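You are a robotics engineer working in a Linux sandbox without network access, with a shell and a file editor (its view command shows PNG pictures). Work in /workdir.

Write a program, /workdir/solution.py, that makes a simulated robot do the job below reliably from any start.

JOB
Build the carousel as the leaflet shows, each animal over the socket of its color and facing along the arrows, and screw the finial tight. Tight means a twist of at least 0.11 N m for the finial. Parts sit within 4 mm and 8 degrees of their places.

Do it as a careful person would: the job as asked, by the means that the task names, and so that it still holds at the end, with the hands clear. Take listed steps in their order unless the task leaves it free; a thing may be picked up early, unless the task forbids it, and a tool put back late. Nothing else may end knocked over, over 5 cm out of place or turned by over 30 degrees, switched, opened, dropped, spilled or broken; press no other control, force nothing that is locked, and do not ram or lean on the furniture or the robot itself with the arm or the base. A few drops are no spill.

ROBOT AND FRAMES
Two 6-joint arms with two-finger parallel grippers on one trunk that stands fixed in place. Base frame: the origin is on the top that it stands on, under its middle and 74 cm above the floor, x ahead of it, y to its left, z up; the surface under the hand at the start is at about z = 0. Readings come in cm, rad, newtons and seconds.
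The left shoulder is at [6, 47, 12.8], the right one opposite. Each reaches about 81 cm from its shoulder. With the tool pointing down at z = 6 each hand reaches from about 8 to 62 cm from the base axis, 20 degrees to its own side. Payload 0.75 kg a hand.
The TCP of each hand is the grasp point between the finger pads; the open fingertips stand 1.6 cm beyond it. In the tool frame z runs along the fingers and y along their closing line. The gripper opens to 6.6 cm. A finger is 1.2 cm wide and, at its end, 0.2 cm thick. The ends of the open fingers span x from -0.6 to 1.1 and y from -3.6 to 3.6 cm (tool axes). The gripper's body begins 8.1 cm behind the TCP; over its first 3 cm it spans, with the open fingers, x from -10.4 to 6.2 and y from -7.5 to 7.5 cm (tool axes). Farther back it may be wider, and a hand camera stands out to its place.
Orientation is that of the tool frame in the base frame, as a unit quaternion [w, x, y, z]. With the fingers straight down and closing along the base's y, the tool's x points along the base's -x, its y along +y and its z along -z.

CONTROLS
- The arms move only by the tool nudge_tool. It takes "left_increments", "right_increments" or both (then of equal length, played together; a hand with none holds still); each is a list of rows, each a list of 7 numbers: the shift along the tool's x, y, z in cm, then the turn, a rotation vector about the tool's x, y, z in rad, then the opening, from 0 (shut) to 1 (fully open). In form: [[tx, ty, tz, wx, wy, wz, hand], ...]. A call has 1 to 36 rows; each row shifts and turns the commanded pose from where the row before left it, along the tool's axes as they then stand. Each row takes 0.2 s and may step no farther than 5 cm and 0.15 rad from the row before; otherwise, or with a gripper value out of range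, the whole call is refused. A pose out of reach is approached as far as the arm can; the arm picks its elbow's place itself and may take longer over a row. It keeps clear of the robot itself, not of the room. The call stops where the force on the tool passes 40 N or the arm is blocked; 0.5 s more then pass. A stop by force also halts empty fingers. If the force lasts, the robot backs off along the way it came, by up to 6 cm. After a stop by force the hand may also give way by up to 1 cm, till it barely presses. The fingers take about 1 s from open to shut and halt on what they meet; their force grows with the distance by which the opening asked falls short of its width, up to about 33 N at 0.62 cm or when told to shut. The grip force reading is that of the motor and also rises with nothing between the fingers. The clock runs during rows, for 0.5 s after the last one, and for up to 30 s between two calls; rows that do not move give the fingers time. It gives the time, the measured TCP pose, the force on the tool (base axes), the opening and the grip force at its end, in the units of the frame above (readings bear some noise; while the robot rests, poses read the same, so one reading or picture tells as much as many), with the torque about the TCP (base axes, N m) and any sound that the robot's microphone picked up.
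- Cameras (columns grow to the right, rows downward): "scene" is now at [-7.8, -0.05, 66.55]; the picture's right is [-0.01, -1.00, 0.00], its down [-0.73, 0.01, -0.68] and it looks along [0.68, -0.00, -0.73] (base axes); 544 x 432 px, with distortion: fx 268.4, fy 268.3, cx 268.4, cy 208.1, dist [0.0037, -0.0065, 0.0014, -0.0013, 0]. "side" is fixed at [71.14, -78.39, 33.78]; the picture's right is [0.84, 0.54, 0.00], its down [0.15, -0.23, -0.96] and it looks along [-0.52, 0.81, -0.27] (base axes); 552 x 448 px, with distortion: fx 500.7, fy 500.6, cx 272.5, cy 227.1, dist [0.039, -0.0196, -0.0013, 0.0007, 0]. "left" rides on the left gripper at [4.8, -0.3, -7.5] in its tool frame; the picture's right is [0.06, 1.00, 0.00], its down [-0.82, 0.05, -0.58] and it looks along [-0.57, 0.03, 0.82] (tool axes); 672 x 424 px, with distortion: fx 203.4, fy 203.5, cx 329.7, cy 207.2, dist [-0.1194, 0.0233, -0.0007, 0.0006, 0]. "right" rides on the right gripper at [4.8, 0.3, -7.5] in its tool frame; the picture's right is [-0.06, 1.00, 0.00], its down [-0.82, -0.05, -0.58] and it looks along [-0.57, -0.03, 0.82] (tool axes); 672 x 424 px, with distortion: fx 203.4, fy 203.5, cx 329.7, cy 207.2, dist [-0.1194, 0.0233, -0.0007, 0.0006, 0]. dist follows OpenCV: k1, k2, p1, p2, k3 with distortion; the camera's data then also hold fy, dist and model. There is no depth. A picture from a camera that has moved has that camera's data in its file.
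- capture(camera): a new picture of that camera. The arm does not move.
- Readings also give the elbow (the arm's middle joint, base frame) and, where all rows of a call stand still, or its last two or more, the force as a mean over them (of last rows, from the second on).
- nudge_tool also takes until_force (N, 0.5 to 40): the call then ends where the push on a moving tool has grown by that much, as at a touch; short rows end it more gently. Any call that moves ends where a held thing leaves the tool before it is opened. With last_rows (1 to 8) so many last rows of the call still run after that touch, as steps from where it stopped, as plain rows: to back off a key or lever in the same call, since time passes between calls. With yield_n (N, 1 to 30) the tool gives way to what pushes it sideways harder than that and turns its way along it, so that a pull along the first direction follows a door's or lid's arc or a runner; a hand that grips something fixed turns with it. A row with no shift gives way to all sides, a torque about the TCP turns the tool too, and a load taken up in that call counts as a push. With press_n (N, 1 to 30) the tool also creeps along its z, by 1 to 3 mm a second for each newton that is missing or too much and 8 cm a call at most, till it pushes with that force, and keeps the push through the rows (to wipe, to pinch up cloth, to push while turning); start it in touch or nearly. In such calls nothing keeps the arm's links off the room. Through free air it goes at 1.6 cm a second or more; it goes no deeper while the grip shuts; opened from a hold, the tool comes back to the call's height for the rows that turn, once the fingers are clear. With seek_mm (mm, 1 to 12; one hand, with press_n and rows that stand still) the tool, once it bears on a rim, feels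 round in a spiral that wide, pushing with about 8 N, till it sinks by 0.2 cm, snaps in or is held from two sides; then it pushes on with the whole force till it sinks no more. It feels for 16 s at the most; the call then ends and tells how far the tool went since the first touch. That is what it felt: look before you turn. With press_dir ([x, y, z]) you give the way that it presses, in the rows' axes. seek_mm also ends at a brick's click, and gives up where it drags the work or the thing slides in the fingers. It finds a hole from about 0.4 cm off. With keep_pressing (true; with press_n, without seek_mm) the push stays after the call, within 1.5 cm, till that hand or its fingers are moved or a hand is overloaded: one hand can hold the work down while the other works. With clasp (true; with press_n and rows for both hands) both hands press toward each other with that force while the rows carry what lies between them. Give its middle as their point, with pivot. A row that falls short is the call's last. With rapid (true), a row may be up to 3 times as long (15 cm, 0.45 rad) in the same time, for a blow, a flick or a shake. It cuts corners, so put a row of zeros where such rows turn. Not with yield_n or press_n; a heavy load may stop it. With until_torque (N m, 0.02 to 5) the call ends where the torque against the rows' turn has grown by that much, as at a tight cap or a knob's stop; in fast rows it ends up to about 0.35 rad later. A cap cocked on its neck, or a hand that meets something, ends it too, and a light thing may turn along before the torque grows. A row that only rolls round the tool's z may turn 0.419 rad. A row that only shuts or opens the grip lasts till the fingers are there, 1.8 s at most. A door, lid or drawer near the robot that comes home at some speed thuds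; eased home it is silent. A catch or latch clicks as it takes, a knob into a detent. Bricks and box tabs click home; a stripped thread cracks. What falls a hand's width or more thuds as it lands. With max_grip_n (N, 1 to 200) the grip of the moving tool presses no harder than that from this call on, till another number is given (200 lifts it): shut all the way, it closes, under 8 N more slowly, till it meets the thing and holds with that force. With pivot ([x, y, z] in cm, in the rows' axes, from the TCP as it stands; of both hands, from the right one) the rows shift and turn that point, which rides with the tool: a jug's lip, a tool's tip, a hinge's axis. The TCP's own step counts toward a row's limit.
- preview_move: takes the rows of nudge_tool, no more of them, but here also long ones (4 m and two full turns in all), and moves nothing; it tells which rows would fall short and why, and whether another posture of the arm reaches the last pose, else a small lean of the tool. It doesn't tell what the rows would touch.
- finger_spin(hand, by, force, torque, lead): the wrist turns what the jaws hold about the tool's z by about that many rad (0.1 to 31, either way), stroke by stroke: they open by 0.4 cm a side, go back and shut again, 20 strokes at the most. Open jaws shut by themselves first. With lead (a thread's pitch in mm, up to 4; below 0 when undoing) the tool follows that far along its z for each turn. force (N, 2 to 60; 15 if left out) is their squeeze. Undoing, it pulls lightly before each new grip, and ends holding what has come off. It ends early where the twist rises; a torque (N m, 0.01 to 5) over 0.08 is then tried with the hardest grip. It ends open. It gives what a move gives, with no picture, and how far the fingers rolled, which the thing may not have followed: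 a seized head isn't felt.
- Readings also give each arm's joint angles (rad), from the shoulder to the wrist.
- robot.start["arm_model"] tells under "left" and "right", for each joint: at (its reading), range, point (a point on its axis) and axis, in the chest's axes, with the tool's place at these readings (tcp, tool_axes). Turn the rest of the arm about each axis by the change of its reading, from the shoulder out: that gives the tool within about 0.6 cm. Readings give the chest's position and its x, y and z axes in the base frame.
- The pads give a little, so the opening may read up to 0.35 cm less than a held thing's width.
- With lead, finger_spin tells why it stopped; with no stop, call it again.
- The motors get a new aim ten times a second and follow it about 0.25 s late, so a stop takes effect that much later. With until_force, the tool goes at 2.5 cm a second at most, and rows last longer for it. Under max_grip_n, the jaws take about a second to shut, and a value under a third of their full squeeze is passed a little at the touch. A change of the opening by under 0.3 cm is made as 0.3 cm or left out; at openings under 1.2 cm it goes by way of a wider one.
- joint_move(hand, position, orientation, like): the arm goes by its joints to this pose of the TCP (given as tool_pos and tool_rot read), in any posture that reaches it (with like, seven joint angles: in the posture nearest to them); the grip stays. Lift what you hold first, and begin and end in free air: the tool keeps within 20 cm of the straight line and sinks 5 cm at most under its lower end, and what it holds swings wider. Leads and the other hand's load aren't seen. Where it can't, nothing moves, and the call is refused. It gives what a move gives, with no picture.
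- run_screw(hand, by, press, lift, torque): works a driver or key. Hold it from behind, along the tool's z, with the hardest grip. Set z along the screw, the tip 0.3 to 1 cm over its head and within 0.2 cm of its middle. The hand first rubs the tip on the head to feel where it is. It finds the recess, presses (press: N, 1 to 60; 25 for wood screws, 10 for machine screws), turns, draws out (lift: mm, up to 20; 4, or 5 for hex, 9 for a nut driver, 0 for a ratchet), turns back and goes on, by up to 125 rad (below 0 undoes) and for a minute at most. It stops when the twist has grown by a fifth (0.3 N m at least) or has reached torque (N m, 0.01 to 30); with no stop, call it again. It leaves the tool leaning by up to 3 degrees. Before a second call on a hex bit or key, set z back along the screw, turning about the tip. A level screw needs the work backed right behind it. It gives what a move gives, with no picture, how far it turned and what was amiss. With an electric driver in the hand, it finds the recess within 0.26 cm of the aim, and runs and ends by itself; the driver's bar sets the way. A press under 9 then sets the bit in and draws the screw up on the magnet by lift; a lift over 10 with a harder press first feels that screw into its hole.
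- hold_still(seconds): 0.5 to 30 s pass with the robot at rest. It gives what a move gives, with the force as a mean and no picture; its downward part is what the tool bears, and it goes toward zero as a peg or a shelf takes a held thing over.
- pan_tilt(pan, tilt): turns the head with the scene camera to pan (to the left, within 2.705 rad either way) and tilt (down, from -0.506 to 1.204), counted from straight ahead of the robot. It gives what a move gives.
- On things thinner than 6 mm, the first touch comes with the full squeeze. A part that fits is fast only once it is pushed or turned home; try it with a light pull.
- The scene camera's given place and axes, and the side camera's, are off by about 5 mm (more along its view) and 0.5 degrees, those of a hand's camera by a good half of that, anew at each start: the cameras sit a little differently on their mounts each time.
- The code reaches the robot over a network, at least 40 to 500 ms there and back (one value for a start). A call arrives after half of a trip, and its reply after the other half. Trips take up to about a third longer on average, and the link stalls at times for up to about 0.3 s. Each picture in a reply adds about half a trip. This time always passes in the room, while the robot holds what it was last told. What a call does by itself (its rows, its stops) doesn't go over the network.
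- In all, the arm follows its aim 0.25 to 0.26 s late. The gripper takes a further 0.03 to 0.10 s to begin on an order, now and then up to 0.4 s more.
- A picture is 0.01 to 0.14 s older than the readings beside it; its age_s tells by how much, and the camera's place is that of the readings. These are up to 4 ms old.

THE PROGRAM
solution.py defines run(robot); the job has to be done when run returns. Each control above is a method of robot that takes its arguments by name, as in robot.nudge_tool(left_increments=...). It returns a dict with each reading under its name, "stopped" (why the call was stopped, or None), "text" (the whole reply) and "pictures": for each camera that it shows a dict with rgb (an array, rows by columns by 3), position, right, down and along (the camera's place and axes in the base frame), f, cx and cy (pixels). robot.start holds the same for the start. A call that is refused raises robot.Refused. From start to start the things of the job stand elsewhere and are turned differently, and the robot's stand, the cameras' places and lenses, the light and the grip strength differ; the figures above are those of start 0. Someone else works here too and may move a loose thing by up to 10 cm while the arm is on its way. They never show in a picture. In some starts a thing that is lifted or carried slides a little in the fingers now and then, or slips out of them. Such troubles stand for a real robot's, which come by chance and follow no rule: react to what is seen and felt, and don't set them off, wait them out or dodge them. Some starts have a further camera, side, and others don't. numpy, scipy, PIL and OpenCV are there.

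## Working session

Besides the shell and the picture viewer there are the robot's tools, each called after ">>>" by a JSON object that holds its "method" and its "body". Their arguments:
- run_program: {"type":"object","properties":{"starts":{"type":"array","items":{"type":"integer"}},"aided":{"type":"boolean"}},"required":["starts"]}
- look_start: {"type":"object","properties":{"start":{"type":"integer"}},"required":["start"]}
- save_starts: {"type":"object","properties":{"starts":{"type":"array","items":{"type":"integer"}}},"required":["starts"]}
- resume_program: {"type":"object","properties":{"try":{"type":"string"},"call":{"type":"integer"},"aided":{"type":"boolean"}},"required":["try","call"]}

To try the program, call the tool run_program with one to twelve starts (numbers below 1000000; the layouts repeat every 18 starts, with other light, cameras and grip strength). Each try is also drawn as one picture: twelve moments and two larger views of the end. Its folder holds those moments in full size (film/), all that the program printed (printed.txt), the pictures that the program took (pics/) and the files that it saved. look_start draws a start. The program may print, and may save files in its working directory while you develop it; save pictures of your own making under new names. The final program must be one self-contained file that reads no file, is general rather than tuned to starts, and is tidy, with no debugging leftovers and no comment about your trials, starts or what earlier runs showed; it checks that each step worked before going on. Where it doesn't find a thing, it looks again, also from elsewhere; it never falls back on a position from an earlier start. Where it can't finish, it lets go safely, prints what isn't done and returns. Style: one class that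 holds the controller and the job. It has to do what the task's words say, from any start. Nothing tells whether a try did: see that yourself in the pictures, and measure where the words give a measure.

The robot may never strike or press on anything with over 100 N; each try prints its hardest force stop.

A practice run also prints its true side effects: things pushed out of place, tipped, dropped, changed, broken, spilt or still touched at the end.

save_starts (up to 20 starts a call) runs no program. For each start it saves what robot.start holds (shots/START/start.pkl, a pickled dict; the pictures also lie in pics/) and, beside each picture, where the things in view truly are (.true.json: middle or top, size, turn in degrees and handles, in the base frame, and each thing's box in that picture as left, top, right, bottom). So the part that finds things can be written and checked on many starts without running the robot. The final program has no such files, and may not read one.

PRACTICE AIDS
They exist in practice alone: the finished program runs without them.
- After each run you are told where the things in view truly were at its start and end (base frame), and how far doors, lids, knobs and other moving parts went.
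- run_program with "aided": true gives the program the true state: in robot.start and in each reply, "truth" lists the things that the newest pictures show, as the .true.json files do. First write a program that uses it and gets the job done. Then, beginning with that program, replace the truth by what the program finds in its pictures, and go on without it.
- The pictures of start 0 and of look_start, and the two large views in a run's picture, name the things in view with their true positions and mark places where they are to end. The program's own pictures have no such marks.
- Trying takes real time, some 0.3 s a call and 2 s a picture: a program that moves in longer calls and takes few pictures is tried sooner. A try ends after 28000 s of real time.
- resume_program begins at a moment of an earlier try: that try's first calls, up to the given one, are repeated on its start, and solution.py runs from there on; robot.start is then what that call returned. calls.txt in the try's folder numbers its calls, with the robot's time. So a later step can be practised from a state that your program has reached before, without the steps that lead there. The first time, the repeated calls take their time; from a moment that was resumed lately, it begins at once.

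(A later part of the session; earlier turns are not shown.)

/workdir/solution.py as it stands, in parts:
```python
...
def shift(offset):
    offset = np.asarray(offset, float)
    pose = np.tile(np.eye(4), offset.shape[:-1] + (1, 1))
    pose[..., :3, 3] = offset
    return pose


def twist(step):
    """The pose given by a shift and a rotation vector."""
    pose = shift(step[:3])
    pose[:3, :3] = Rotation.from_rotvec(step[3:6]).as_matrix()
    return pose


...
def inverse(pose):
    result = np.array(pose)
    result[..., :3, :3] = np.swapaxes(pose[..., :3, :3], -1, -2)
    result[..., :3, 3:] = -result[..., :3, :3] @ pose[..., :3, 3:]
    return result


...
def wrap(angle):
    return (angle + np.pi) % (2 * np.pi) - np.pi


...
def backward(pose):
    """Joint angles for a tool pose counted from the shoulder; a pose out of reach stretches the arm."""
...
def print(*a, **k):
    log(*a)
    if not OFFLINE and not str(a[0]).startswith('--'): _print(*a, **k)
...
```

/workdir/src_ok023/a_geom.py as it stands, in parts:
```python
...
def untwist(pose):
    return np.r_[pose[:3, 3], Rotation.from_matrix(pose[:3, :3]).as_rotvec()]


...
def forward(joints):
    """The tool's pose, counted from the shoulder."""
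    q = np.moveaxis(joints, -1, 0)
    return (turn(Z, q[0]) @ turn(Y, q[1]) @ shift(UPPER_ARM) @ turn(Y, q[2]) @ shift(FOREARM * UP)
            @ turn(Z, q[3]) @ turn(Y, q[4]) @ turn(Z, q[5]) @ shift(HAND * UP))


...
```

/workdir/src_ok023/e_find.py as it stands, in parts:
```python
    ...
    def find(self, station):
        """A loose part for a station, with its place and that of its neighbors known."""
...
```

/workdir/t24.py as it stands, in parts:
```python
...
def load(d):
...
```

```bash
cd /workdir && cat t42.py replay.py dev/harness.py dev/guard.py t21.py t20.py
```

```text
# replay a run, printing the controller's state: python3 t42.py RUN a b
import sys,importlib.util,io,contextlib,numpy as np
from replay import Replay
d='runs/'+sys.argv[1]; a,z=map(int,sys.argv[2:4])
sp=importlib.util.spec_from_file_location('old',d+'/solution.py'); M=importlib.util.module_from_spec(sp); sp.loader.exec_module(M)
G=M.CarouselBuilder.glide; f=lambda v:'['+' '.join('%4.0f'%(1000*x) for x in v)+']'
def glide(b,arm,path,*p,**k):
    s=arm.sag.copy(); j=arm.joints.copy()
    try: G(b,arm,path,*p,**k)
    finally:
        c=M.BASE_CALL+len(b.robot.log); g=np.atleast_2d(path)[-1]
        if a<=c<=z: print(c,'want',f(g-j),'miss',f(arm.joints-g),'lag',f(arm.reading-arm.command),'sag',f(arm.sag),'mm',((b.tool(arm)-b.tool(arm,g))[:3,3]*10).round(1),file=sys.stderr)
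M.CarouselBuilder.glide=glide; M.guard=lambda s:None
R=Replay(d); R.log=R.log[:z]; M.OFFLINE=True; M.CarouselBuilder.finish=lambda b:None
with contextlib.redirect_stdout(io.StringIO()): M.run(R)
"""Offline robots: Replay(run folder) feeds recorded replies; Ideal(start) moves perfectly and shows the start's pictures."""
import pickle,glob,cv2,numpy as np,json
from scipy.spatial.transform import Rotation as Rot
class Replay:
    offline=True
    class Refused(Exception): pass
    def __init__(s,d):
        s.d=d; s.start,s.log=pickle.load(open(d+'/log.pkl','rb')); s.i=0; s.files=sorted(f for f in glob.glob(d+'/pics/*.png') if '/000_' not in f); s.files.sort(key=lambda f:int(f.split('/')[-1].split('_')[0])); s.k=0
    def __getattr__(s,a):
        def f(**k):
            if s.i>=len(s.log): raise KeyboardInterrupt('end of log')
            n,kk,x=s.log[s.i]
            if n!=a: raise KeyboardInterrupt('log differs at %d: %s vs %s'%(s.i,n,a))
            s.i+=1
            if isinstance(x,str): raise s.Refused(x)
            x=dict(x); P={}
            for c,p in x['pictures'].items():
                P[c]=dict(p,rgb=cv2.imread(s.files[s.k])[...,::-1].copy()); assert c in s.files[s.k]; s.k+=1
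            x['pictures']=P
            return x
        return f
class Ideal:
    offline=True
    class Refused(Exception): pass
    def __init__(s,k):
        s.start=pickle.load(open(f'shots/{k}/start.pkl','rb')); s.now=dict(s.start); s.rows=0
        s.start['truth']=json.load(open(f'shots/{k}/pics/000_scene.true.json'))['things']
    def nudge_tool(s,**k):
        s.now=dict(s.now)
        for h in('left','right'):
            rows=k.get(h+'_increments')
            if not rows: continue
            assert 1<=len(rows)<=36
            q=s.now[h+'_tool_rot']; R=Rot.from_quat([*q[1:],q[0]]); p=np.array(s.now[h+'_tool_pos'])
            for r in rows:
                assert np.linalg.norm(r[:3])<=5 and np.linalg.norm(r[3:6])<=.15 and 0<=r[6]<=1,r
                p=p+R.apply(r[:3]); R=R*Rot.from_rotvec(r[3:6]); s.rows+=1
            q=R.as_quat(); s.now[h+'_tool_pos']=list(p); s.now[h+'_tool_rot']=[q[3],*q[:3]]; s.now[h+'_width']=r[6]*6.6
        return s.now
    def joint_move(s,hand,position,orientation,like=None):
        s.now=dict(s.now); s.now[hand+'_tool_pos']=position; s.now[hand+'_tool_rot']=orientation; return s.now
    def __getattr__(s,a): return lambda **k: s.now

# ---- dev harness
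import pickle as _pk, traceback as _tb
np.set_printoptions(precision=2, suppress=True, linewidth=200)
class Tap:
    def __init__(s, r): s.r = r; s.log = []; s.start = r.start; s.Refused = r.Refused; s.last = r.start
    def __getattr__(s, a):
        def f(**k):
            try: x = getattr(s.r, a)(**k)
            except s.Refused as e:
                s.log.append((a, k, str(e))); print('REFUSED', a, e); raise
            y = dict(x); y['pictures'] = {n: {u: v for u, v in c.items() if u != 'rgb'} for n, c in x.get('pictures', {}).items()}
            s.log.append((a, k, y))
            if 'clock' in x and 'left_width' in x: s.last = x
            return x
        return f
def harness(robot, job, seconds):
    guard(seconds); t = Tap(robot)
    try: job(t)
    except BaseException: _tb.print_exc(file=__import__('sys').stdout)
    finally:
        if not hasattr(type(robot), 'offline'): _pk.dump((dict(robot.start, pictures={}), t.log), open('log.pkl', 'wb'))
        print('calls', len(t.log), 'clock', t.last.get('clock'), 'cpu', round(_tm.process_time()))
def snapshot(b):
    """builder state as plain data"""
    idx = lambda t: next((i for i, u in enumerate(b.things) if u is t), None)
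    arms = [{k: v for k, v in vars(a).items() if k not in ('view', 'load')} | {'load': idx(a.load)} for a in b.arms]
    things = [dict(vars(t), shape=t.shape.name) for t in b.things]
    rest = {k: v for k, v in vars(b).items() if k not in ('arms', 'things', 'robot') and not callable(v)}
    return _pk.dumps((arms, things, rest))
def restore(r, blob):
    arms, things, rest = _pk.loads(blob); b = CarouselBuilder.__new__(CarouselBuilder); b.robot = r; vars(b).update(rest)
    b.things = [SimpleNamespace(**dict(t, shape=next(s for s in PARTS if s.name == t['shape']))) for t in things]
    b.arms = [SimpleNamespace(**dict(a, load=None if a['load'] is None else b.things[a['load']])) for a in arms]
    return b
MARKS = {}
def mark(b, label):
    n = BASE_CALL + len(b.robot.log); MARKS[n] = snapshot(b); print('--', label, 'call', n, 't', b.robot.last.get('clock'), flush=True)
    if not hasattr(type(b.robot.r), 'offline'): _pk.dump(MARKS, open('marks.pkl', 'wb'))
import threading as _th, time as _tm, ctypes as _ct, os as _os
def guard(seconds):
    main=_th.get_ident(); t0=_tm.time()
    def watch():
        e=_th.Event(); e.wait(seconds)
        print('WATCHDOG',_tm.time()-t0,flush=True)
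        _ct.pythonapi.PyThreadState_SetAsyncExc(_ct.c_ulong(main),_ct.py_object(KeyboardInterrupt))
        e.wait(60); _os._exit(1)
    _th.Thread(target=watch,daemon=True).start()
# dry run of the dev job with faked vision
import solution as S, sys
from t20 import *
S.OFFLINE=len(sys.argv)>2
b=world(int(sys.argv[1])); r=b.robot
if not b.wanted(FINIAL): pass
else: b.note(FINIAL,shift([-10,-12,1.2]),True)
S.fit_pose=lambda views,shape,pose,*a,**k:(pose,1.0); S.coverage=lambda *a:(1,1); S.turn_to_sockets=lambda v,p:p; CarouselBuilder.track_platform=lambda *a,**k:None
CarouselBuilder.survey=lambda s,v,r:None; CarouselBuilder.examine=lambda s,t:True; CarouselBuilder.head_view=lambda s:None
def look(s,arm):
    arm.view=s.hand_view(arm,r.start['pictures'][arm.name],arm.reading,arm.width)
    return arm.view
CarouselBuilder.look=look
rd=CarouselBuilder.read; G=CarouselBuilder.grasp; W={}
def grasp(s,t,m): W[m.arm.name]=m.width; G(s,t,m)
def read(s,x):
    rd(s,x)
    for a in s.arms: a.width=max(a.width,W.get(a.name,0))
    return x
CarouselBuilder.grasp=grasp; CarouselBuilder.read=read
CT=CarouselBuilder.catch_thread
CarouselBuilder.catch_thread=lambda s,a,m,p:(CT(s,a,m,p[:1]),True)[1]
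S.SAVED=snapshot(b); S.job(r); print(len(r.log),r.r.rows*.2+len(r.log)*.7)
# planner dry run on layouts with perfect execution
from solution import *
from replay import *
import sys,time
def world(k):
    r=Tap(Ideal(k)); b=CarouselBuilder(r); C=CarouselBuilder.calibrate; CarouselBuilder.calibrate=lambda s,a:None; b.prepare(); CarouselBuilder.calibrate=C
    next(b.surveys()); guesses=b.things; b.things=[]
    T=r.start['truth']; W=b.to_world
    N={'brass washer':[WASHER],'carousel platform':[PLATFORM],'column drum':[TEAL_DRUM,YELLOW_DRUM],'striped canopy':[CANOPY],'crown ring':[RING],'carousel pole':[POLE]*4,'short bead':[SHORT_BEAD]*2,'wooden duck':[DUCK],'long bead':[LONG_BEAD]*2,'wooden whale':[WHALE],'wooden rabbit':[RABBIT],'wooden snail':[SNAIL]}
    w=[t for t in T if t['name']=='brass washer']
    if w: W=shift(np.array([-8.5,12.5,2.2])-w[0]['centre'])
    for t in T:
        if t['name'] not in N: continue
        s=N[t['name']].pop(0)
        R=turn(Z,t['yaw']*DEG)@(turn(Y,t['tilt']*DEG) if s.rounded else turn(X,t['tilt']*DEG))
        p=W@shift(t['centre'])@R@shift(-s.middle); p[2,3]+=max(0,-carry(p,s.corners)[:,2].min())
        b.note(s,p,True)
    for g in guesses:
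        if all(length(spot_of(t.pose,t.shape.middle)[:2]-g.pose[:2,3])>2.5 for t in b.things) and b.wanted(g.shape): b.note(g.shape,g.pose,True)
    return b
def tdesc(arm,tool): 
    z=tool[:3,2]; return 'az%4.0f tilt%3.0f %s'%(heading(z)/DEG,np.arccos(-z[2])/DEG,'top' if tool[2,0]>0 else 'low')
def simulate(b,verbose=True):
    for shape,socket in STEPS:
        c=[t for t in b.things if t.shape is shape and not t.seated]; st=b.station(shape,socket)
        if not c: print('missing',shape.name); th=b.note(shape,st.seats[0],True); th.seated=True; th.socket=socket; continue
        th=c[0]; t0=time.time(); txt=''; seat=st.seats[0]; cost=None
        for i in range(4):
            try: p=b.plan(th,st)
            except Setback as e: txt+=' FAIL'; break
            cost=cost or p.cost
            txt+=' [%s w%.1f pick %s'%(p.arm.name[0],p.width,tdesc(p.arm,p.pose@inverse(p.hold)))
            if p.rest is None:
                ent=shift(st.depth*UP)@st.seats@inverse(p.hold); cs,dp=b.lowering_costs(p.arm,st,ent,np.full(len(ent),p.width),b.solids(th,False)); j=(cs+st.costs).argmin(); seat=st.seats[j]
                txt+=' -> %s drop %.1f]'%(tdesc(p.arm,ent[j]),st.depth-dp[j]); break
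            txt+=' -> rest %s lean %.0f]'%(p.rest[:2,3].round(),lean_of(p.rest)/DEG); th.pose=p.rest
        if verbose or 'FAIL' in txt or 'rest' in txt or cost>5: print('%-11s %-6s %4.1f %.1fs'%(shape.name,socket or '',cost or -1,time.time()-t0),txt,flush=True)
        th.pose=seat; th.seated=True; th.socket=socket
if __name__=='__main__':
  for k in sys.argv[2:]:
    print('==',k); simulate(world(int(k)),sys.argv[1]=='v')
```

```bash
cd /workdir && cat > t44.py <<'EOF'
# lag (reading - command) per nudge, rebuilt from the log
import sys,pickle,numpy as np
from solution import *
def lags(r):
    st,log=pickle.load(open('runs/%s/log.pkl'%r,'rb')); cmd={}; out=[]
    SH={'left':shift([6,47,12.8]),'right':shift([6,-47,12.8])}
    def P(p,q): T=shift(p); T[:3,:3]=Rotation.from_quat([*q[1:],q[0]]).as_matrix(); return T
    for i,(n,k,x) in enumerate(log,1):
        if isinstance(x,str): continue
        if n=='joint_move': cmd[k['hand']]=P(k['position'],k['orientation'])
        if n=='nudge_tool':
            h='left' if 'left_increments' in k else 'right'
            if h not in cmd: continue
            rows=k[h+'_increments']; Q=[]
            for row in rows: cmd[h]=cmd[h]@twist(np.array(row[:6])); Q.append(backward(inverse(SH[h])@cmd[h]))
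            if x['stopped']: del cmd[h]; continue
            rd=backward(inverse(SH[h])@P(x[h+'_tool_pos'],x[h+'_tool_rot']))
            out.append((i,h,len(rows),wrap(rd-Q[-1]),np.array(Q),x['text']))
    return out
if __name__=='__main__':
  for r in sys.argv[1:]:
    L=lags(r); big=[l for l in L if l[2]>=8]
    A=np.array([l[3] for l in big])*1000
    print(r,len(big),'p1',np.percentile(A,1,0).round(),'p99',np.percentile(A,99,0).round())
    for l in big:
        if np.abs(l[3]-[0,0,.01,0,0,0]).max()>0.04: print('  ',l[0],l[1],l[2],(l[3]*1000).round(),'q',l[4][-1].round(2),'min',l[4].min(0).round(2),'max',l[4].max(0).round(2))
EOF
python3 t44.py $(ls runs | grep -E "^023") | cut -c1-250
```

```text
023_start0 254 p1 [-17.  -4. -17. -13. -24. -18.] p99 [13. 43. 28. 13. 13. 18.]
   1162 right 18 [ 1. 65. -4.  1. -5.  3.] q [ 1.12  0.5   0.91 -0.25  1.15 -2.79] min [ 0.43  0.5   0.7  -0.27  1.15 -2.79] max [ 1.12  0.72  0.91 -0.25  1.87 -2.37]
   1224 right 28 [ 51.  20.  24. -25. -40.  45.] q [-0.   -0.79  2.15 -0.04  1.34  0.02] min [-0.   -0.79  1.08 -0.25  1.14 -2.67] max [ 1.12  0.36  2.15 -0.04  1.34  0.02]
   1237 left 36 [-0. 45. -8. -1.  6. 13.] q [-1.    0.33  1.02 -0.1   1.55 -1.06] min [-1.28  0.33  0.65 -0.1   1.43 -1.06] max [-1.    0.79  1.02  0.01  1.68  2.88]
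   1238 left 13 [ 1. 41. -4. -3. -1. 12.] q [-0.89  0.24  1.19 -0.15  1.48 -2.7 ] min [-0.99  0.24  1.03 -0.15  1.48 -2.7 ] max [-0.89  0.33  1.19 -0.11  1.55 -1.19]
   1253 left 9 [  2.  52. -16.  -8.   6.  -1.] q [-1.04  0.43  0.84  0.18  1.71 -0.96] min [-1.04  0.43  0.66 -0.24  1.71 -1.91] max [-0.88  0.51  0.84  0.18  1.88 -0.96]
023_start12 201 p1 [ -5.  -3. -12. -15. -19.  -9.] p99 [18. 57. 28. 15. 12. 21.]
   474 left 18 [ 4. 44. -6. 13.  8. -5.] q [-0.72  0.53  1.04 -0.62  1.34 -1.78] min [-1.27  0.53  0.69 -0.62  0.87 -2.44] max [-0.72  0.63  1.14 -0.37  1.51 -1.78]
   672 right 20 [  4.  45. -12.   5.  11.  -1.] q [ 1.41  0.42  1.03 -0.53  1.01 -2.35] min [ 0.97  0.07  0.89 -0.94  0.96 -2.4 ] max [ 1.41  0.45  1.81 -0.5   1.3  -1.44]
   674 right 13 [ 5. 46. -0. -1.  2.  7.] q [ 1.16  0.27  1.26 -0.36  0.83 -2.6 ] min [ 1.16  0.27  1.06 -0.52  0.83 -2.6 ] max [ 1.39  0.4   1.26 -0.36  1.   -2.36]
   703 right 13 [  6.  46.   1. -13.  -1.  17.] q [ 1.16  0.27  1.27 -0.36  0.83 -2.59] min [ 1.16  0.27  1.06 -0.52  0.83 -2.59] max [ 1.4   0.41  1.27 -0.36  1.   -2.35]
   748 right 13 [  3.  57. -12.  -3.   4.   7.] q [ 1.17  0.23  1.32 -0.37  0.82 -2.59] min [ 1.17  0.23  1.07 -0.51  0.82 -2.59] max [ 1.4   0.4   1.32 -0.37  1.   -2.37]
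   793 right 14 [ 5. 58. -7. -2. -5.  8.] q [ 1.15  0.23  1.3  -0.35  0.83 -2.62] min [ 1.15  0.23  1.07 -0.52  0.83 -2.62] max [ 1.4   0.39  1.3  -0.35  1.   -2.36]
   844 right 28 [ 51.  10.  22. -24. -30.  44.] q [-0.02 -0.8   2.16 -0.02  1.3   0.06] min [-0.02 -0.8   1.18 -0.26  1.05 -2.59] max [ 1.12  0.29  2.16 -0.02  1.3   0.06]
   866 left 8 [ 4. 57. 16.  2. -3. 11.] q [-0.88  0.46  0.84 -0.22  1.7  -1.95] min [-0.88  0.46  0.84 -0.22  1.7  -1.95] max [-0.88  0.5   0.84 -0.22  1.7  -1.95]
023_start16 223 p1 [-15. -10. -12. -14. -22. -21.] p99 [15. 44. 42. 23. 17. 20.]
   95 left 14 [  1.  45. -10.   2.  16.   1.] q [-0.95  0.36  1.19 -0.25  0.77 -2.86] min [-0.95  0.15  0.89 -0.25  0.77 -2.93] max [-0.93  0.4   1.19 -0.01  1.13 -1.94]
   124 left 20 [ -2.   7.  -5.  35.  10. -47.] q [-0.73  0.28  1.86 -0.06  0.18  0.01] min [-0.73  0.25  1.53 -0.91  0.18 -1.55] max [-0.42  0.44  1.86 -0.06  0.9   0.01]
   572 left 8 [ 10.  45.   3. -13.  -7.  -0.] q [-1.31  0.65  0.86  0.6   1.42  1.76] min [-1.31  0.5   0.65  0.5   1.42  1.67] max [-1.24  0.68  0.86  0.6   1.67  1.93]
   646 left 28 [  9.  32. -49. -18.  20.  20.] q [-1.41  0.9   0.77  0.61  1.33  1.69] min [-1.41 -0.7   0.64 -0.01  1.29  0.06] max [-0.05  0.9   2.09  0.61  1.6   1.88]
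   849 right 13 [-5. 44. 12.  5. -0. -6.] q [1.   0.27 1.25 0.27 0.82 2.62] min [0.76 0.27 1.07 0.27 0.82 2.37] max [1.   0.4  1.25 0.44 0.99 2.62]
   875 right 13 [ -6.  50.   0.  16.   1. -13.] q [1.01 0.27 1.28 0.28 0.8  2.61] min [0.77 0.27 1.08 0.28 0.8  2.36] max [1.01 0.38 1.28 0.44 0.96 2.61]
023_start3 205 p1 [-12.  -8. -72. -32. -22. -41.] p99 [51. 52. 39. 14. 50. 42.]
   516 right 15 [ 36.  17.  10. -16. -16.  42.] q [-0.01 -0.8   2.16  0.    1.31 -0.06] min [-0.01 -0.8   1.21  0.    1.05 -0.06] max [0.69 0.55 2.16 0.91 1.31 1.5 ]
   521 left 26 [ 11. -73. -49.   3. 114. -52.] q [ 0.21 -0.1   2.48 -0.43  1.46  2.69] min [-1.32 -0.5   1.69 -0.61  1.46  2.19] max [ 0.21 -0.1   2.48  0.42  2.18  2.69]
   559 left 18 [ 42.  12. -55. -22.  46.  20.] q [-1.    0.18  1.86  0.49  1.34 -0.57] min [-1.    0.1   1.72 -0.66  1.34 -0.95] max [-0.07  0.25  1.86  0.49  1.64 -0.49]
   562 left 18 [ 40.   1. -46. -40.  36.  40.] q [-1.    0.03  2.2   0.78  1.    1.14] min [-1.   -0.11  1.77  0.47  1.   -0.52] max [-1.    0.13  2.2   0.78  1.47  1.33]
   574 left 15 [ 46.  13. -64. -32.  45.  37.] q [-1.29  0.23  1.63  0.71  1.15  1.58] min [-1.29 -0.15  1.48  0.66  1.09  1.2 ] max [-1.    0.23  2.12  0.76  1.39  1.7 ]
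   586 left 8 [ 46.  13. -48. -27.  32.  28.] q [-1.22  0.18  1.73  0.68  1.08  1.65] min [-1.22  0.13  1.73  0.68  1.08  1.65] max [-1.22  0.18  1.73  0.68  1.08  1.65]
   594 left 23 [  7.  28. -40.  11.  29. -31.] q [-0.03 -0.8   2.2   0.02  1.27 -0.08] min [-1.17 -0.8   1.76  0.02  1.03 -0.08] max [-0.03  0.12  2.2   0.69  1.27  1.57]
   627 left 23 [ 51.  -9. -37. -30.  26.  32.] q [-1.6   0.05  2.25  0.75  1.02  1.06] min [-1.6  -0.74  2.21  0.05  1.02 -0.02] max [-0.1   0.05  2.25  0.75  1.25  1.06]
   653 left 15 [ 38.  12. -36.  14.  32. -28.] q [-0.97  0.09  1.85 -0.58  0.68 -2.28] min [-0.97  0.06  1.85 -0.58  0.68 -2.28] max [-0.97  0.11  1.85 -0.58  0.68 -2.28]
   664 left 12 [ 45.   6. -43.   2.  40. -22.] q [-1.2   0.17  1.94 -0.38  0.55 -0.95] min [-1.2   0.11  1.88 -0.57  0.55 -2.17] max [-1.    0.17  1.94 -0.38  0.6  -0.95]
   666 left 25 [ 41.  28. -72. -11.  50. -14.] q [-1.17  0.6   1.15 -0.28  1.43  1.73] min [-1.2   0.07  0.99 -0.35  0.63 -1.06] max [-1.17  0.6   1.89 -0.28  1.59  1.73]
   668 left 12 [ 51.  17. -65. -25.  34.  42.] q [-1.5   0.66  1.22  0.77  1.4   1.23] min [-1.5   0.56  0.96 -0.28  1.4   1.23] max [-1.17  0.66  1.22  0.77  1.61  1.7 ]
   670 left 16 [ 43.  25. -47. -12.  37.  -5.] q [-1.03  0.33  1.38 -0.1   1.18  1.85] min [-1.5   0.3   0.69 -0.1   1.18  1.28] max [-1.03  0.63  1.38  0.81  1.83  1.85]
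   672 left 19 [ 44.   4. -38.  -6.  44.  -4.] q [-1.11  0.04  1.9  -0.01  0.66 -0.03] min [-1.11 -0.04  1.11 -0.08  0.66 -0.04] max [-1.03  0.32  1.9   0.    1.44  1.84]
   674 left 14 [ -2.  29. -38.  14.  27. -41.] q [-0.03 -0.79  2.19  0.    1.27 -0.05] min [-1.11 -0.79  1.67 -0.01  0.74 -0.05] max [-0.03 -0.    2.19  0.    1.27 -0.03]
   694 right 11 [  6.  49. -14.  -6.  -3.  13.] q [ 0.95  0.27  1.62  0.14  1.24 -1.77] min [ 0.95  0.27  1.54  0.03  1.12 -1.77] max [ 1.22  0.34  1.62  0.14  1.24 -0.2 ]
   706 left 31 [ 45.  23. -74. -41.  49.  44.] q [-1.34  0.68  1.2   0.56  0.87  2.05] min [-1.34 -0.72  0.69  0.02  0.87  0.04] max [-0.08  0.68  2.13  0.56  1.33  2.32]
   718 left 36 [ 44.  52. -58.  -5.  41.  -3.] q [-0.91  0.24  1.3  -0.25  1.1  -1.3 ] min [-1.38  0.24  0.7  -0.25  0.94 -1.3 ] max [-0.91  0.63  1.3   0.58  1.33  2.24]
   719 left 12 [ 35.  19. -52.  11.  40. -29.] q [-0.77  0.19  1.66 -0.54  0.85 -2.2 ] min [-0.89  0.13  1.32 -0.54  0.85 -2.32] max [-0.77  0.22  1.66 -0.27  1.1  -1.41]
   735 left 19 [ 45.  20. -57.   4.  40. -27.] q [-0.85  0.16  1.64 -0.54  1.11 -0.36] min [-0.85  0.11  1.35 -0.57  0.91 -2.29] max [-0.75  0.25  1.64 -0.5   1.29 -0.36]
   737 left 8 [ 44.  20. -57.   3.  49. -20.] q [-0.97  0.18  1.57 -0.25  0.89 -1.13] min [-0.97  0.11  1.41 -0.51  0.89 -1.17] max [-0.85  0.18  1.57 -0.23  1.26 -0.41]
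   739 left 12 [ 46.  14. -51. -20.  35.  21.] q [-1.25  0.18  1.64  0.52  1.22 -1.52] min [-1.25 -0.05  1.5  -0.23  0.96 -1.52] max [-0.97  0.18  1.67  0.52  1.38 -1.16]
   741 left 13 [ 38.  18. -47.   6.  40. -27.] q [-0.81  0.17  1.64 -0.24  0.86 -1.15] min [-1.25  0.12  1.25 -0.24  0.86 -1.47] max [-0.81  0.17  1.64  0.5   1.55 -1.15]
   744 left 11 [  4.  21. -36.  10.  27. -46.] q [-0.03 -0.8   2.2  -0.01  1.27 -0.01] min [-0.77 -0.8   1.67 -0.22  0.89 -1.08] max [-0.03  0.09  2.2  -0.01  1.27 -0.01]
   754 right 13 [ 3. 53. -2. -2.  4. -0.] q [0.98 0.25 1.28 0.31 0.83 2.65] min [0.74 0.25 1.06 0.31 0.83 2.41] max [0.98 0.4  1.28 0.46 1.01 2.65]
   783 right 13 [ 4. 56. -7.  1.  1. -0.] q [0.98 0.25 1.3  0.34 0.79 2.62] min [0.74 0.25 1.07 0.34 0.79 2.4 ] max [0.98 0.39 1.3  0.48 0.99 2.62]
   882 right 18 [ 66.  -5.  26. -30. -17.  77.] q [-0.02 -0.8   2.16  0.01  1.31 -0.07] min [-0.02 -0.8   1.24  0.01  0.98 -0.07] max [0.92 0.26 2.16 0.25 1.31 2.53]
   883 left 31 [  48.   48. -102.  -17.   65.   17.] q [-1.41  0.84  0.82  0.17  1.3   2.26] min [-1.41 -0.74  0.68  0.    1.29  0.07] max [-0.09  0.84  2.14  0.17  1.67  2.33]
   930 left 8 [-2. 48.  9.  6.  2. -5.] q [-0.77  0.34  1.1  -0.5   1.49 -1.89] min [-0.77  0.34  1.1  -0.5   1.49 -1.89] max [-0.77  0.38  1.1  -0.5   1.49 -1.89]
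023_start4 184 p1 [-10.  -9.  -9. -15. -12. -14.] p99 [ 9. 36. 30. 13. 13. 15.]
   787 right 9 [-3. 49. 22. 12. -8.  0.] q [ 1.36  0.59  0.83 -0.85  1.4  -1.81] min [ 1.36  0.59  0.83 -0.85  1.4  -1.81] max [ 1.36  0.63  0.83 -0.85  1.4  -1.81]
023_start9 195 p1 [-28. -10. -17. -14. -27. -32.] p99 [22. 41. 54. 17. 12. 20.]
   194 left 36 [ -4.  41.  -5.  12.   2. -10.] q [-0.63  0.43  1.54 -0.86  0.79 -1.69] min [-0.63  0.43  1.24 -0.86  0.79 -1.69] max [-0.58  0.54  1.54 -0.52  1.2   2.88]
   202 left 36 [ -2.  41.  -6.   4.   5. -12.] q [-1.08  0.22  1.39  0.17  0.86  1.32] min [-1.08  0.22  1.25 -0.82  0.83 -2.06] max [-0.62  0.41  1.51  0.17  1.09  1.32]
   203 left 11 [  0.  41. -10. -10.  11.  -3.] q [-1.24  0.18  1.45  0.45  0.78  2.49] min [-1.24  0.18  1.4   0.19  0.78  1.43] max [-1.09  0.21  1.45  0.45  0.85  2.49]
   728 right 36 [  8.  -4.  55.  -8. -21. -11.] q [0.74 0.41 0.88 0.37 1.4  1.94] min [ 0.74  0.03  0.88 -0.73  1.21 -1.73] max [0.97 0.41 1.82 0.37 1.59 1.94]
   816 right 10 [  3.  40.  26.   2. -10.   6.] q [ 1.21  0.52  0.74 -0.26  1.73 -2.06] min [ 1.21  0.52  0.74 -0.26  1.73 -2.06] max [ 1.21  0.57  0.74 -0.26  1.73 -2.06]
   825 right 9 [  3.  54.  39.   5. -12.  11.] q [ 1.2   0.51  0.74 -0.24  1.73 -2.05] min [ 1.2   0.51  0.74 -0.24  1.73 -2.05] max [ 1.2   0.55  0.74 -0.24  1.73 -2.05]
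   848 right 15 [  7.  -2.  51.  -7. -26.   4.] q [ 1.02  0.53  0.78  0.22  1.69 -1.05] min [ 1.02  0.39  0.78 -0.22  1.49 -1.05] max [1.18 0.53 0.98 0.22 1.69 0.87]
   865 right 15 [  9.  -3.  54.  -9. -28.   6.] q [ 1.02  0.54  0.76  0.22  1.7  -1.04] min [ 1.02  0.4   0.76 -0.23  1.49 -1.04] max [1.18 0.54 0.96 0.22 1.7  0.93]
   875 right 15 [ 10.  -3.  52.  -9. -26.   5.] q [ 1.02  0.53  0.78  0.22  1.69 -1.05] min [ 1.02  0.4   0.78 -0.23  1.48 -1.05] max [1.19 0.53 0.98 0.22 1.69 0.92]
   883 right 19 [ -4.   0.  54.  -0. -24.   2.] q [ 1.19  0.54  0.77 -0.24  1.69  0.98] min [ 1.03  0.4   0.77 -0.24  1.48 -0.94] max [1.19 0.54 0.97 0.2  1.69 0.98]
   885 right 14 [  9.  -6.  61. -10. -36.   2.] q [ 1.02  0.54  0.76  0.22  1.7  -1.05] min [ 1.02  0.4   0.76 -0.21  1.49 -1.05] max [1.18 0.54 0.96 0.22 1.7  0.85]
```

```bash
cd /workdir && cat > t45.py <<'EOF'
import sys
from t44 import *
r=sys.argv[1]; a,b=map(int,sys.argv[2:4])
st,log=pickle.load(open('runs/%s/log.pkl'%r,'rb')); L={l[0]:l for l in lags(r)}
for i,(n,k,x) in enumerate(log,1):
    if not a<=i<=b: continue
    if isinstance(x,str): print(i,n,'REFUSED',x[:100]); continue
    if i in L:
        l=L[i]; q=l[4][-1]; d=(forward(q+l[3])-forward(q))[:3,3]*10; t=untwist(inverse(forward(q))@forward(q+l[3]))
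        print(i,l[1],l[2],(l[3]*1000).round(),'base',d.round(),'tool',(t*[10,10,10,1000,1000,1000]).round(),'q',q.round(2),'w %.1f'%x[l[1]+'_width'],np.round(x[l[1]+'_force']),x['text'][:x['text'].find('clock')][:80].replace('\n',' '))
    elif n!='capture': print(i,n,x.get('stopped'),x['text'][:100].replace('\n',' '))
EOF
python3 t45.py 023_start12 664 680 | cut -c1-260;  python3 t45.py 023_start12 836 846 | cut -c1-260; python3 t45.py 023_start3 514 530 | cut -c1-300
```

```text
664 left 11 [-2. 12.  3. -2. -6. -0.] base [ 2. -1. -3.] tool [-1. -1.  4.  4.  9.  1.] q [-0.02 -0.78  2.15  0.02  1.32  0.05] w 6.6 [3. 1. 3.] 
665 right 22 [ 7. 12. 11.  3.  6. 13.] base [-5. -1. -9.] tool [ -9.   3.   3. -16. -10.  -6.] q [ 0.95  0.3   1.82 -0.97  0.9  -1.39] w 5.2 [-4. -6.  0.] 
667 right 2 [  3.  12. -13.  20.   8. -15.] base [-1.  2. -3.] tool [ -3.  -2.   1.  -9. -12.  -4.] q [ 0.97  0.32  1.89 -1.04  0.85 -1.26] w 3.9 [1. 1. 4.] 
668 right 3 [ 3. 12. -8. 10.  7.  0.] base [-1.  1. -4.] tool [ -3.  -1.   2. -10.  -6.   2.] q [ 0.97  0.36  1.91 -1.1   0.82 -1.18] w 3.9 [1. 1. 4.] 
669 right 2 [ 4. 14. -8.  5.  6.  0.] base [-1.  1. -4.] tool [-4. -1.  2. -8. -4. -3.] q [ 0.97  0.36  1.91 -1.1   0.82 -1.18] w 2.5 [0. 1. 4.] 
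670 right 5 [ 5. 40. 12. -0. -3. 10.] base [ -4.  -1. -22.] tool [-18.   3.  12. -27. -21. -28.] q [ 0.97  0.24  1.85 -0.99  0.91 -1.35] w 2.5 [ 1.  0. -8.] 
672 right 20 [  4.  45. -12.   5.  11.  -1.] base [ -1.   7. -24.] tool [-16.  -5.  19. -16. -37. -15.] q [ 1.41  0.42  1.03 -0.53  1.01 -2.35] w 2.5 [ 2. 12.  2.] 
674 right 13 [ 5. 46. -0. -1.  2.  7.] base [  0.   7. -27.] tool [-17.  -4.  22. -11. -44.  -9.] q [ 1.16  0.27  1.26 -0.36  0.83 -2.6 ] w 2.5 [ 5. 13.  1.] 
675 right 2 [ 2. 45. 19.  2. -5. -0.] base [  0.   5. -33.] tool [-23.  -2.  25. -13. -55. -18.] q [ 1.17  0.27  1.24 -0.38  0.85 -2.59] w 2.5 [ 2.  1. -5.] 
677 right 3 [ 5. 17. -1.  3.  3.  1.] base [ -2.   3. -10.] tool [ -7.  -3.   7.  -1. -19.  -4.] q [ 1.16  0.3   1.27 -0.36  0.82 -2.58] w 2.5 [0. 0. 2.] 
678 right 1 [ 1. 15.  4.  6. -6.  7.] base [ -1.   3. -10.] tool [ -6.  -3.   8.   2. -15.   5.] q [ 1.17  0.3   1.27 -0.39  0.84 -2.58] w 2.5 [-0. -0.  0.] 
679 right 4 [  6.  19.   5. -11.  -6.  11.] base [ -1.   4. -12.] tool [ -7.  -3.   9.  -6. -12.  -7.] q [ 1.17  0.3   1.27 -0.38  0.83 -2.58] w 2.5 [1. 3. 1.] 
680 right 3 [ 5. 20.  3. -8.  5. 10.] base [ -1.   2. -13.] tool [ -9.  -2.  10. -10. -22.  -6.] q [ 1.17  0.3   1.27 -0.39  0.83 -2.58] w 2.5 [-0. -4. -1.] 
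836 right 6 [ 3. 29. -7. -3. -9. -0.] base [  1.   5. -13.] tool [ -4.  -3.  13.  -4. -11.  -9.] q [ 1.15  0.37  1.19 -0.27  1.01 -2.65] w 2.5 [-2. -4.  1.] 
837 right 2 [ 3. 31. -5. -2. -8.  5.] base [  1.   5. -15.] tool [ -5.  -3.  14.  -4. -15.  -4.] q [ 1.15  0.38  1.19 -0.27  1.01 -2.65] w 2.5 [-4. -9. -4.] 
839 right 2 [  4.  57. -17.  -9.  -6.   6.] base [  2.   9. -25.] tool [-10.  -4.  24. -13. -29. -12.] q [ 1.15  0.32  1.3  -0.3   0.89 -2.62] w 2.5 [ 6. 13.  2.] 
840 right 2 [  4.  56. -13.  -4.  -8.   7.] base [  1.   9. -25.] tool [-11.  -5.  24.  -9. -31.  -9.] q [ 1.15  0.32  1.3  -0.3   0.89 -2.62] w 4.1 [ 5. 12.  0.] 
841 right 3 [ 4. 56.  1. -3. -9.  1.] base [  2.   9. -31.] tool [-15.  -4.  29. -14. -43. -17.] q [ 1.15  0.32  1.16 -0.27  1.02 -2.66] w 4.1 [ 1.  2. -4.] 
844 right 28 [ 51.  10.  22. -24. -30.  44.] base [ 4.  6. -8.] tool [ 0.  6.  9. -0.  0. -9.] q [-0.02 -0.8   2.16 -0.02  1.3   0.06] w 4.1 [4. 1. 4.] 
845 left 18 [ 6.  6. 21. -2. -5. -1.] base [-0.  7. -7.] tool [ 3. -6.  8. 22.  8. -1.] q [-1.39  0.04  2.1   0.26  1.16  0.96] w 5.5 [-1.  6.  2.] 
516 right 15 [ 36.  17.  10. -16. -16.  42.] base [ 4.  5. -6.] tool [-1.  5.  7. -1. 11.  5.] q [-0.01 -0.8   2.16  0.    1.31 -0.06] w 3.2 [4. 0. 3.] 
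517 left 6 [19. -4.  2.  6.  6. 18.] base [-1.  4.  0.] tool [ 2.  3. -1. -3.  1.  1.] q [ 0.04 -0.6   2.47 -0.24  1.43  0.53] w 6.6 [ 2. -0.  2.] 
519 left 29 [ 3. -2. -1. -0.  2.  6.] base [0. 0. 1.] tool [ 0. -1. -0. -1. -1.  3.] q [-1.32 -0.37  2.42  0.32  1.48  2.16] w 6.6 [ 1. -2.  3.] 
521 left 26 [ 11. -73. -49.   3. 114. -52.] base [ 3.  2. 28.] tool [-18.  -0. -22.  -6.  -3.  -9.] q [ 0.21 -0.1   2.48 -0.43  1.46  2.69] w 4.2 [2. 1. 3.] 
522 joint_move None clock: 870.8 left_tool_pos: [19.79, 41.84, 10.26] left_tool_rot: [0.148, 0.835, 0.393, -0.355] left_
523 left 2 [-1. 17. 13.  8. -7.  6.] base [-3.  0. -5.] tool [  2.  -3.   5.  17. -14.  -6.] q [ 0.23 -0.26  2.37 -0.43  1.68  2.59] w 4.2 [-1.  0. -5.] 
525 left 23 [ 6.  3. -3.  0.  1. 11.] base [ 1.  1. -0.] tool [-1. -0. -1.  3.  1.  6.] q [ 0.17 -0.17  2.5  -0.4   1.38 -0.52] w 4.2 [1. 0. 3.] 
527 left 2 [ 5. -2. -2.  6.  4. -4.] base [0. 2. 1.] tool [-1.  1. -1. -2. -2. -4.] q [ 0.17 -0.08  2.54 -0.43  1.26 -0.46] w 2.9 [1. 1. 4.] 
528 left 3 [  4.  -9.  -6.   5.  14. -11.] base [1. 1. 3.] tool [ 1.  0. -3.  0. -1. -6.] q [ 0.17 -0.    2.56 -0.44  1.17 -0.41] w 2.9 [2. 1. 3.] 
529 left 1 [ -1. -18.  -7.  -9.  22. -15.] base [ 2. -2.  6.] tool [ 4. -3. -4. 11.  4. -8.] q [ 0.17  0.    2.56 -0.42  1.16 -0.41] w 2.9 [2. 1. 3.] 
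530 joint_move None clock: 883.6 left_tool_pos: [20.14, 41.64, 2.28] left_tool_rot: [-0.294, -0.402, 0.857, -0.132] left
```

```bash
cd /workdir && python3 t45.py 023_start3 529 562 | cut -c1-200; grep -n -B3 -A30 "^-- rabbit" runs/023_start3/trace.txt | head -50 | cut -c1-200; python3 - <<'EOF'
import pickle
st,log=pickle.load(open('/workdir/runs/023_start3/log.pkl','rb'))
for i,(n,k,x) in enumerate(log,1):
    if not isinstance(x,str) and 'out of reach' in x.get('text',''): t=x['text']; j=t.find('out of reach'); print(i,t[max(0,j-100):j+250].replace('\n',' '),x['left_joint angles'])
EOF
```

```text
529 left 1 [ -1. -18.  -7.  -9.  22. -15.] base [ 2. -2.  6.] tool [ 4. -3. -4. 11.  4. -8.] q [ 0.17  0.    2.56 -0.42  1.16 -0.41] w 2.9 [2. 1. 3.] 
530 joint_move None clock: 883.6 left_tool_pos: [20.14, 41.64, 2.28] left_tool_rot: [-0.294, -0.402, 0.857, -0.132] left
531 left 2 [ 1. 10. 15. -3. -6. -2.] base [-5. -1. -3.] tool [  1.   3.   5.  -8.  16. -13.] q [ 0.17 -0.12  2.52 -0.41  1.28 -0.47] w 2.9 [-2.  1. -6.] 
533 left 32 [ 0. -5. -7.  6. 10. -4.] base [0. 1. 2.] tool [-1. -0. -2.  5.  3.  1.] q [ 0.21 -0.08  2.48 -0.45  1.45  2.7 ] w 4.2 [2. 0. 2.] 
535 left 2 [  9. -15.  -8.   6.  26.  -8.] base [0. 2. 5.] tool [-3. -1. -5. -1. -4. -4.] q [ 0.2   0.01  2.51 -0.46  1.33  2.75] w 2.9 [1. 2. 3.] 
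536 joint_move None clock: 896.0 left_tool_pos: [19.72, 41.25, 4.82] left_tool_rot: [0.153, 0.835, 0.392, -0.355] left_f
537 left 2 [-0. 15. 14. -3. -6.  1.] base [-4. -1. -4.] tool [ -0.  -2.   5.   8. -19. -11.] q [ 0.21 -0.11  2.47 -0.44  1.46  2.68] w 2.9 [-1. -1. -6.] 
539 left 23 [ 4. 17. -1. -2.  0. 12.] base [-0.  0. -2.] tool [-1.  0.  2. -4. 13.  3.] q [ 0.16 -0.19  2.5  -0.4   1.38 -0.52] w 4.2 [ 5.  1. -1.] 
541 left 2 [-3.  4. -6.  7.  2. -1.] base [ 1.  1. -0.] tool [-1. -0. -1. -7. -3.  4.] q [ 0.18 -0.07  2.54 -0.43  1.26 -0.46] w 2.9 [1. 0. 4.] 
542 left 2 [ -1.  -7.  -7.   7.  13. -11.] base [1. 1. 3.] tool [ 1. -0. -3. -5. -1. -2.] q [ 0.18 -0.01  2.57 -0.44  1.17 -0.42] w 2.9 [1. 0. 4.] 
543 left 1 [  6. -14.  -7.   4.  20. -19.] base [1. 1. 4.] tool [  2.  -0.  -4.   3.   2. -14.] q [ 0.17 -0.    2.57 -0.44  1.16 -0.41] w 2.9 [2. 1. 2.] 
544 left 1 [  7. -20.  -6.  -8.  26. -27.] base [ 2. -1.  6.] tool [  4.  -2.  -5.  14.   7. -26.] q [ 0.17  0.01  2.57 -0.43  1.15 -0.4 ] w 2.9 [ 1. -0.  4.] 
545 left 1 [  9. -27.  -5. -12.  32. -35.] base [ 2. -2.  8.] tool [  5.  -2.  -6.  19.   9. -34.] q [ 0.17  0.01  2.57 -0.42  1.15 -0.39] w 2.9 [2. 1. 4.] 
546 left 1 [ 11. -34.  -4. -16.  37. -44.] base [ 2. -2. 10.] tool [  6.  -3.  -7.  25.  11. -44.] q [ 0.17  0.02  2.57 -0.42  1.14 -0.38] w 2.9 [1. 1. 3.] 
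547 left 2 [ 11. -32.  -3. -14.  37. -43.] base [ 1. -2.  9.] tool [  6.  -2.  -7.  22.  12. -43.] q [ 0.17  0.02  2.57 -0.42  1.14 -0.38] w 1.5 [-1.  0.  3.] 
548 left 4 [ 11. -11.   2. -19.  26. -39.] base [-2. -3.  5.] tool [  6.  -0.  -2.  15.  25. -48.] q [ 0.17 -0.18  2.49 -0.39  1.36 -0.49] w 1.5 [ 0. -0. -5.] 
550 left 8 [ 36.  -6.   4.  -7.  20. -15.] base [ 3. 11.  4.] tool [ -3.   8.  -8.  17.  18. -40.] q [-0.3   0.42  1.7  -0.49  1.54 -0.7 ] w 1.5 [-8.  4.  0.] 
552 left 4 [ 33.  -5. -20. -11.  29. -27.] base [8. 7. 9.] tool [ -3.   2. -13.  26.  14. -42.] q [-0.33  0.46  1.76 -0.5   1.44 -0.65] w 1.5 [3. 0. 3.] 
553 left 2 [ 28.  23. -26. -14.  28. -25.] base [7. 5. 0.] tool [ -7.   1.  -6.  13.  30. -47.] q [-0.32  0.43  1.76 -0.48  1.46 -0.65] w 1.5 [10. -4. -4.] 
554 left 5 [ 38. -16. -17.  -9.  34. -24.] base [ 9.  9. 12.] tool [ -2.   3. -17.  31.  11. -39.] q [-0.33  0.48  1.78 -0.5   1.41 -0.64] w 1.5 [ 2.  2. 11.] 
555 left 2 [ 38. -16. -18.  -9.  35. -23.] base [ 9.  9. 12.] tool [ -2.   3. -17.  30.  11. -37.] q [-0.33  0.48  1.78 -0.5   1.41 -0.64] w 2.9 [0. 0. 1.] 
556 left 4 [ 32.  25. -11. -13.  25. -27.] base [ 4.  8. -3.] tool [ -8.   5.  -2.   5.  37. -59.] q [-0.33  0.37  1.74 -0.49  1.51 -0.7 ] w 2.9 [-0.  0. -5.] 
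557 left 4 [ 29.  18. -17.  -2.  23. -21.] base [ 5.  9. -1.] tool [ -7.   1.  -7.   4.  17. -42.] q [-0.07  0.3   1.84 -0.67  1.46 -0.83] w 6.6 [ 8.  0. -2.] 
559 left 18 [ 42.  12. -55. -22.  46.  20.] base [11.  4.  9.] tool [ -7.  13.  -3.  11.  37. -41.] q [-1.    0.18  1.86  0.49  1.34 -0.57] w 6.6 [ 2. -2.  3.] 
562 left 18 [ 40.   1. -46. -40.  36.  40.] base [10.  5.  9.] tool [ 14.   1.  -1.  34. -13. -40.] q [-1.    0.03  2.2   0.78  1.    1.14] w 4.2 [ 0. -1.  4.] 
178-  release 511 [5.98 -0.07 6.37] F [1 -1 4]
179-  platform [0.0 1.2 -3.2] 
180-  verify long bead [3.8 0.1 0.3 0.2 -0.2 -1.0] sh 0.83 cov [0.47 0.82]
181:-- rabbit pink call 514 t 848.5
182- sweep 515
183- examine 520 rabbit -> rabbit [-15.4 36.7 0.1] lean 0
184- plan left cost 7.4 w 1.6 tilt 45 at [-15.4 36.7 0.1] lean 0 rest [0.5 23.5 1.2]
185-Setback: the left arm stopped: short of its goal
186-  anchor 522  
187:-- rabbit pink call 523 t 871.9
188- sweep 524
189- plan left cost 7.6 w 1.6 tilt 38 at [-15.4 36.7 0.1] lean 0 rest [0.5 23.5 1.2]
190-Setback: the left arm stopped: short of its goal
191-  anchor 530  
192:-- rabbit pink call 531 t 884.6
193- sweep 532
194- plan left cost 9.4 w 1.6 tilt 45 at [-15.4 36.7 0.1] lean 0 rest [0.5 23.5 1.2]
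195-Setback: the left arm stopped: short of its goal
196-  anchor 536  
197:-- rabbit pink call 537 t 897.0
198- sweep 538
199- plan left cost 9.6 w 1.6 tilt 38 at [-15.4 36.7 0.1] lean 0 rest [0.5 23.5 1.2]
200-  feel 549 [0.8 0.6 -0.7 -0.0 -1.7 0.4] sh 0.54 w 1.54
201-  feel 551 [0.0 0.1 0.0 -0.1 -0.1 -0.0] sh 0.74 w 1.54
202-  release 554 [0.50 23.43 1.36] F [2 2 11]
203- examine 560 rabbit -> rabbit [0.5 23.4 1.3] lean 0
204:-- rabbit pink call 560 t 930.0
205- sweep 561
206- plan left cost 1.5 w 1.6 tilt 38 at [0.5 23.4 1.3] lean 0 
207-  feel 573 [-0.3 0.5 -0.3 -0.0 -0.2 -0.0] sh 0.77 w 1.55
208:-- rabbit pink call 573 t 945.0
209-  feel 575 [0.0 0.1 -0.1 0.1 0.0 -0.0] sh 0.74 w 1.55
210-  platform [0.0 1.2 -3.2] 
211-  mouth [-4.0 2.0 -0.0] sh 0.90
212-  feel 578 [-0.1 -0.0 0.2 0.0 0.1 -0.0] sh 0.80 w 1.55
213-  feel 588 [-0.1 -0.0 0.2 0.1 0.1 0.0] sh 0.66 w 1.55
214-  enter True [-0.3 0.1 -3.8] [-1.3 -0.8 -9.2]
215-  release 589 [0.02 5.45 7.72] F [1 -1 4]
216-  platform [1.1 -0.3 -1.5] 
217-  verify rabbit [-1.5 1.1 0.5 0.1 0.1 -1.4] sh 0.85 cov [0.48 0.80]
218--- duck yellow call 592 t 969.5
219- sweep 593
220- examine 598 canopy -> canopy [9.0 -22.1 1.3] lean 0
221- plan right cost 1.6 w 1.6 tilt 38 at [-3.5 -34.6 1.2] lean 0 
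222-  feel 606 [-0.5 0.7 -0.9 -0.0 0.4 -0.1] sh 0.83 w 1.54
223--- duck yellow call 606 t 993.0
224-  feel 608 [0.1 0.2 -0.3 -0.1 -0.3 -0.0] sh 0.48 w 1.54
225-  platform [1.1 -0.3 -1.5] 
226-  mouth [-1.0 -2.8 0.0] sh 0.67
227-  feel 611 [0.0 -0.0 0.1 -0.1 -0.1 -0.0] sh 0.66 w 1.54
521 gles: [-0.225, -0.169, 0.0, 2.429, 0.426, 1.573, -2.641] left_elbow: [6.82, 47.23, 43.41] left hand out of reach, approached as far as the arm can: row 26 (row 26: the arm would meet the robot's body; short by 2.8 cm and 0.0 rad) right_tool_pos: [27.36, -46.71, 25.72] right_tool_rot: [0.227, -0.022, 0.974, -0.007] right_force: [2.3, 1.6, 0.6] right [-0.225, -0.169, 0.0, 2.429, 0.426, 1.573, -2.641]
529  angles: [-0.173, -0.014, 0.0, 2.557, 0.433, 1.18, 0.422] left_elbow: [11.5, 48.0, 42.91] left hand out of reach, approached as far as the arm can: row 1 (row 1: the arm would meet the robot's body; short by 0.4 cm and 0.017 rad) right_tool_pos: [27.32, -46.75, 25.7] right_tool_rot: [0.227, -0.022, 0.974, -0.007] right_force: [0.9, 0.0, -0.4] right [-0.173, -0.014, 0.0, 2.557, 0.433, 1.18, 0.422]
535 angles: [-0.211, -0.007, 0.0, 2.506, 0.45, 1.356, -2.738] left_elbow: [11.6, 48.21, 42.8] left hand out of reach, approached as far as the arm can: row 2 (row 2: the arm would meet the robot's body; short by 0.5 cm and 0.0 rad) right_tool_pos: [27.3, -46.76, 25.7] right_tool_rot: [0.227, -0.022, 0.974, -0.007] right_force: [1.0, 0.3, 0.1] right_tor [-0.211, -0.007, 0.0, 2.506, 0.45, 1.356, -2.738]
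```

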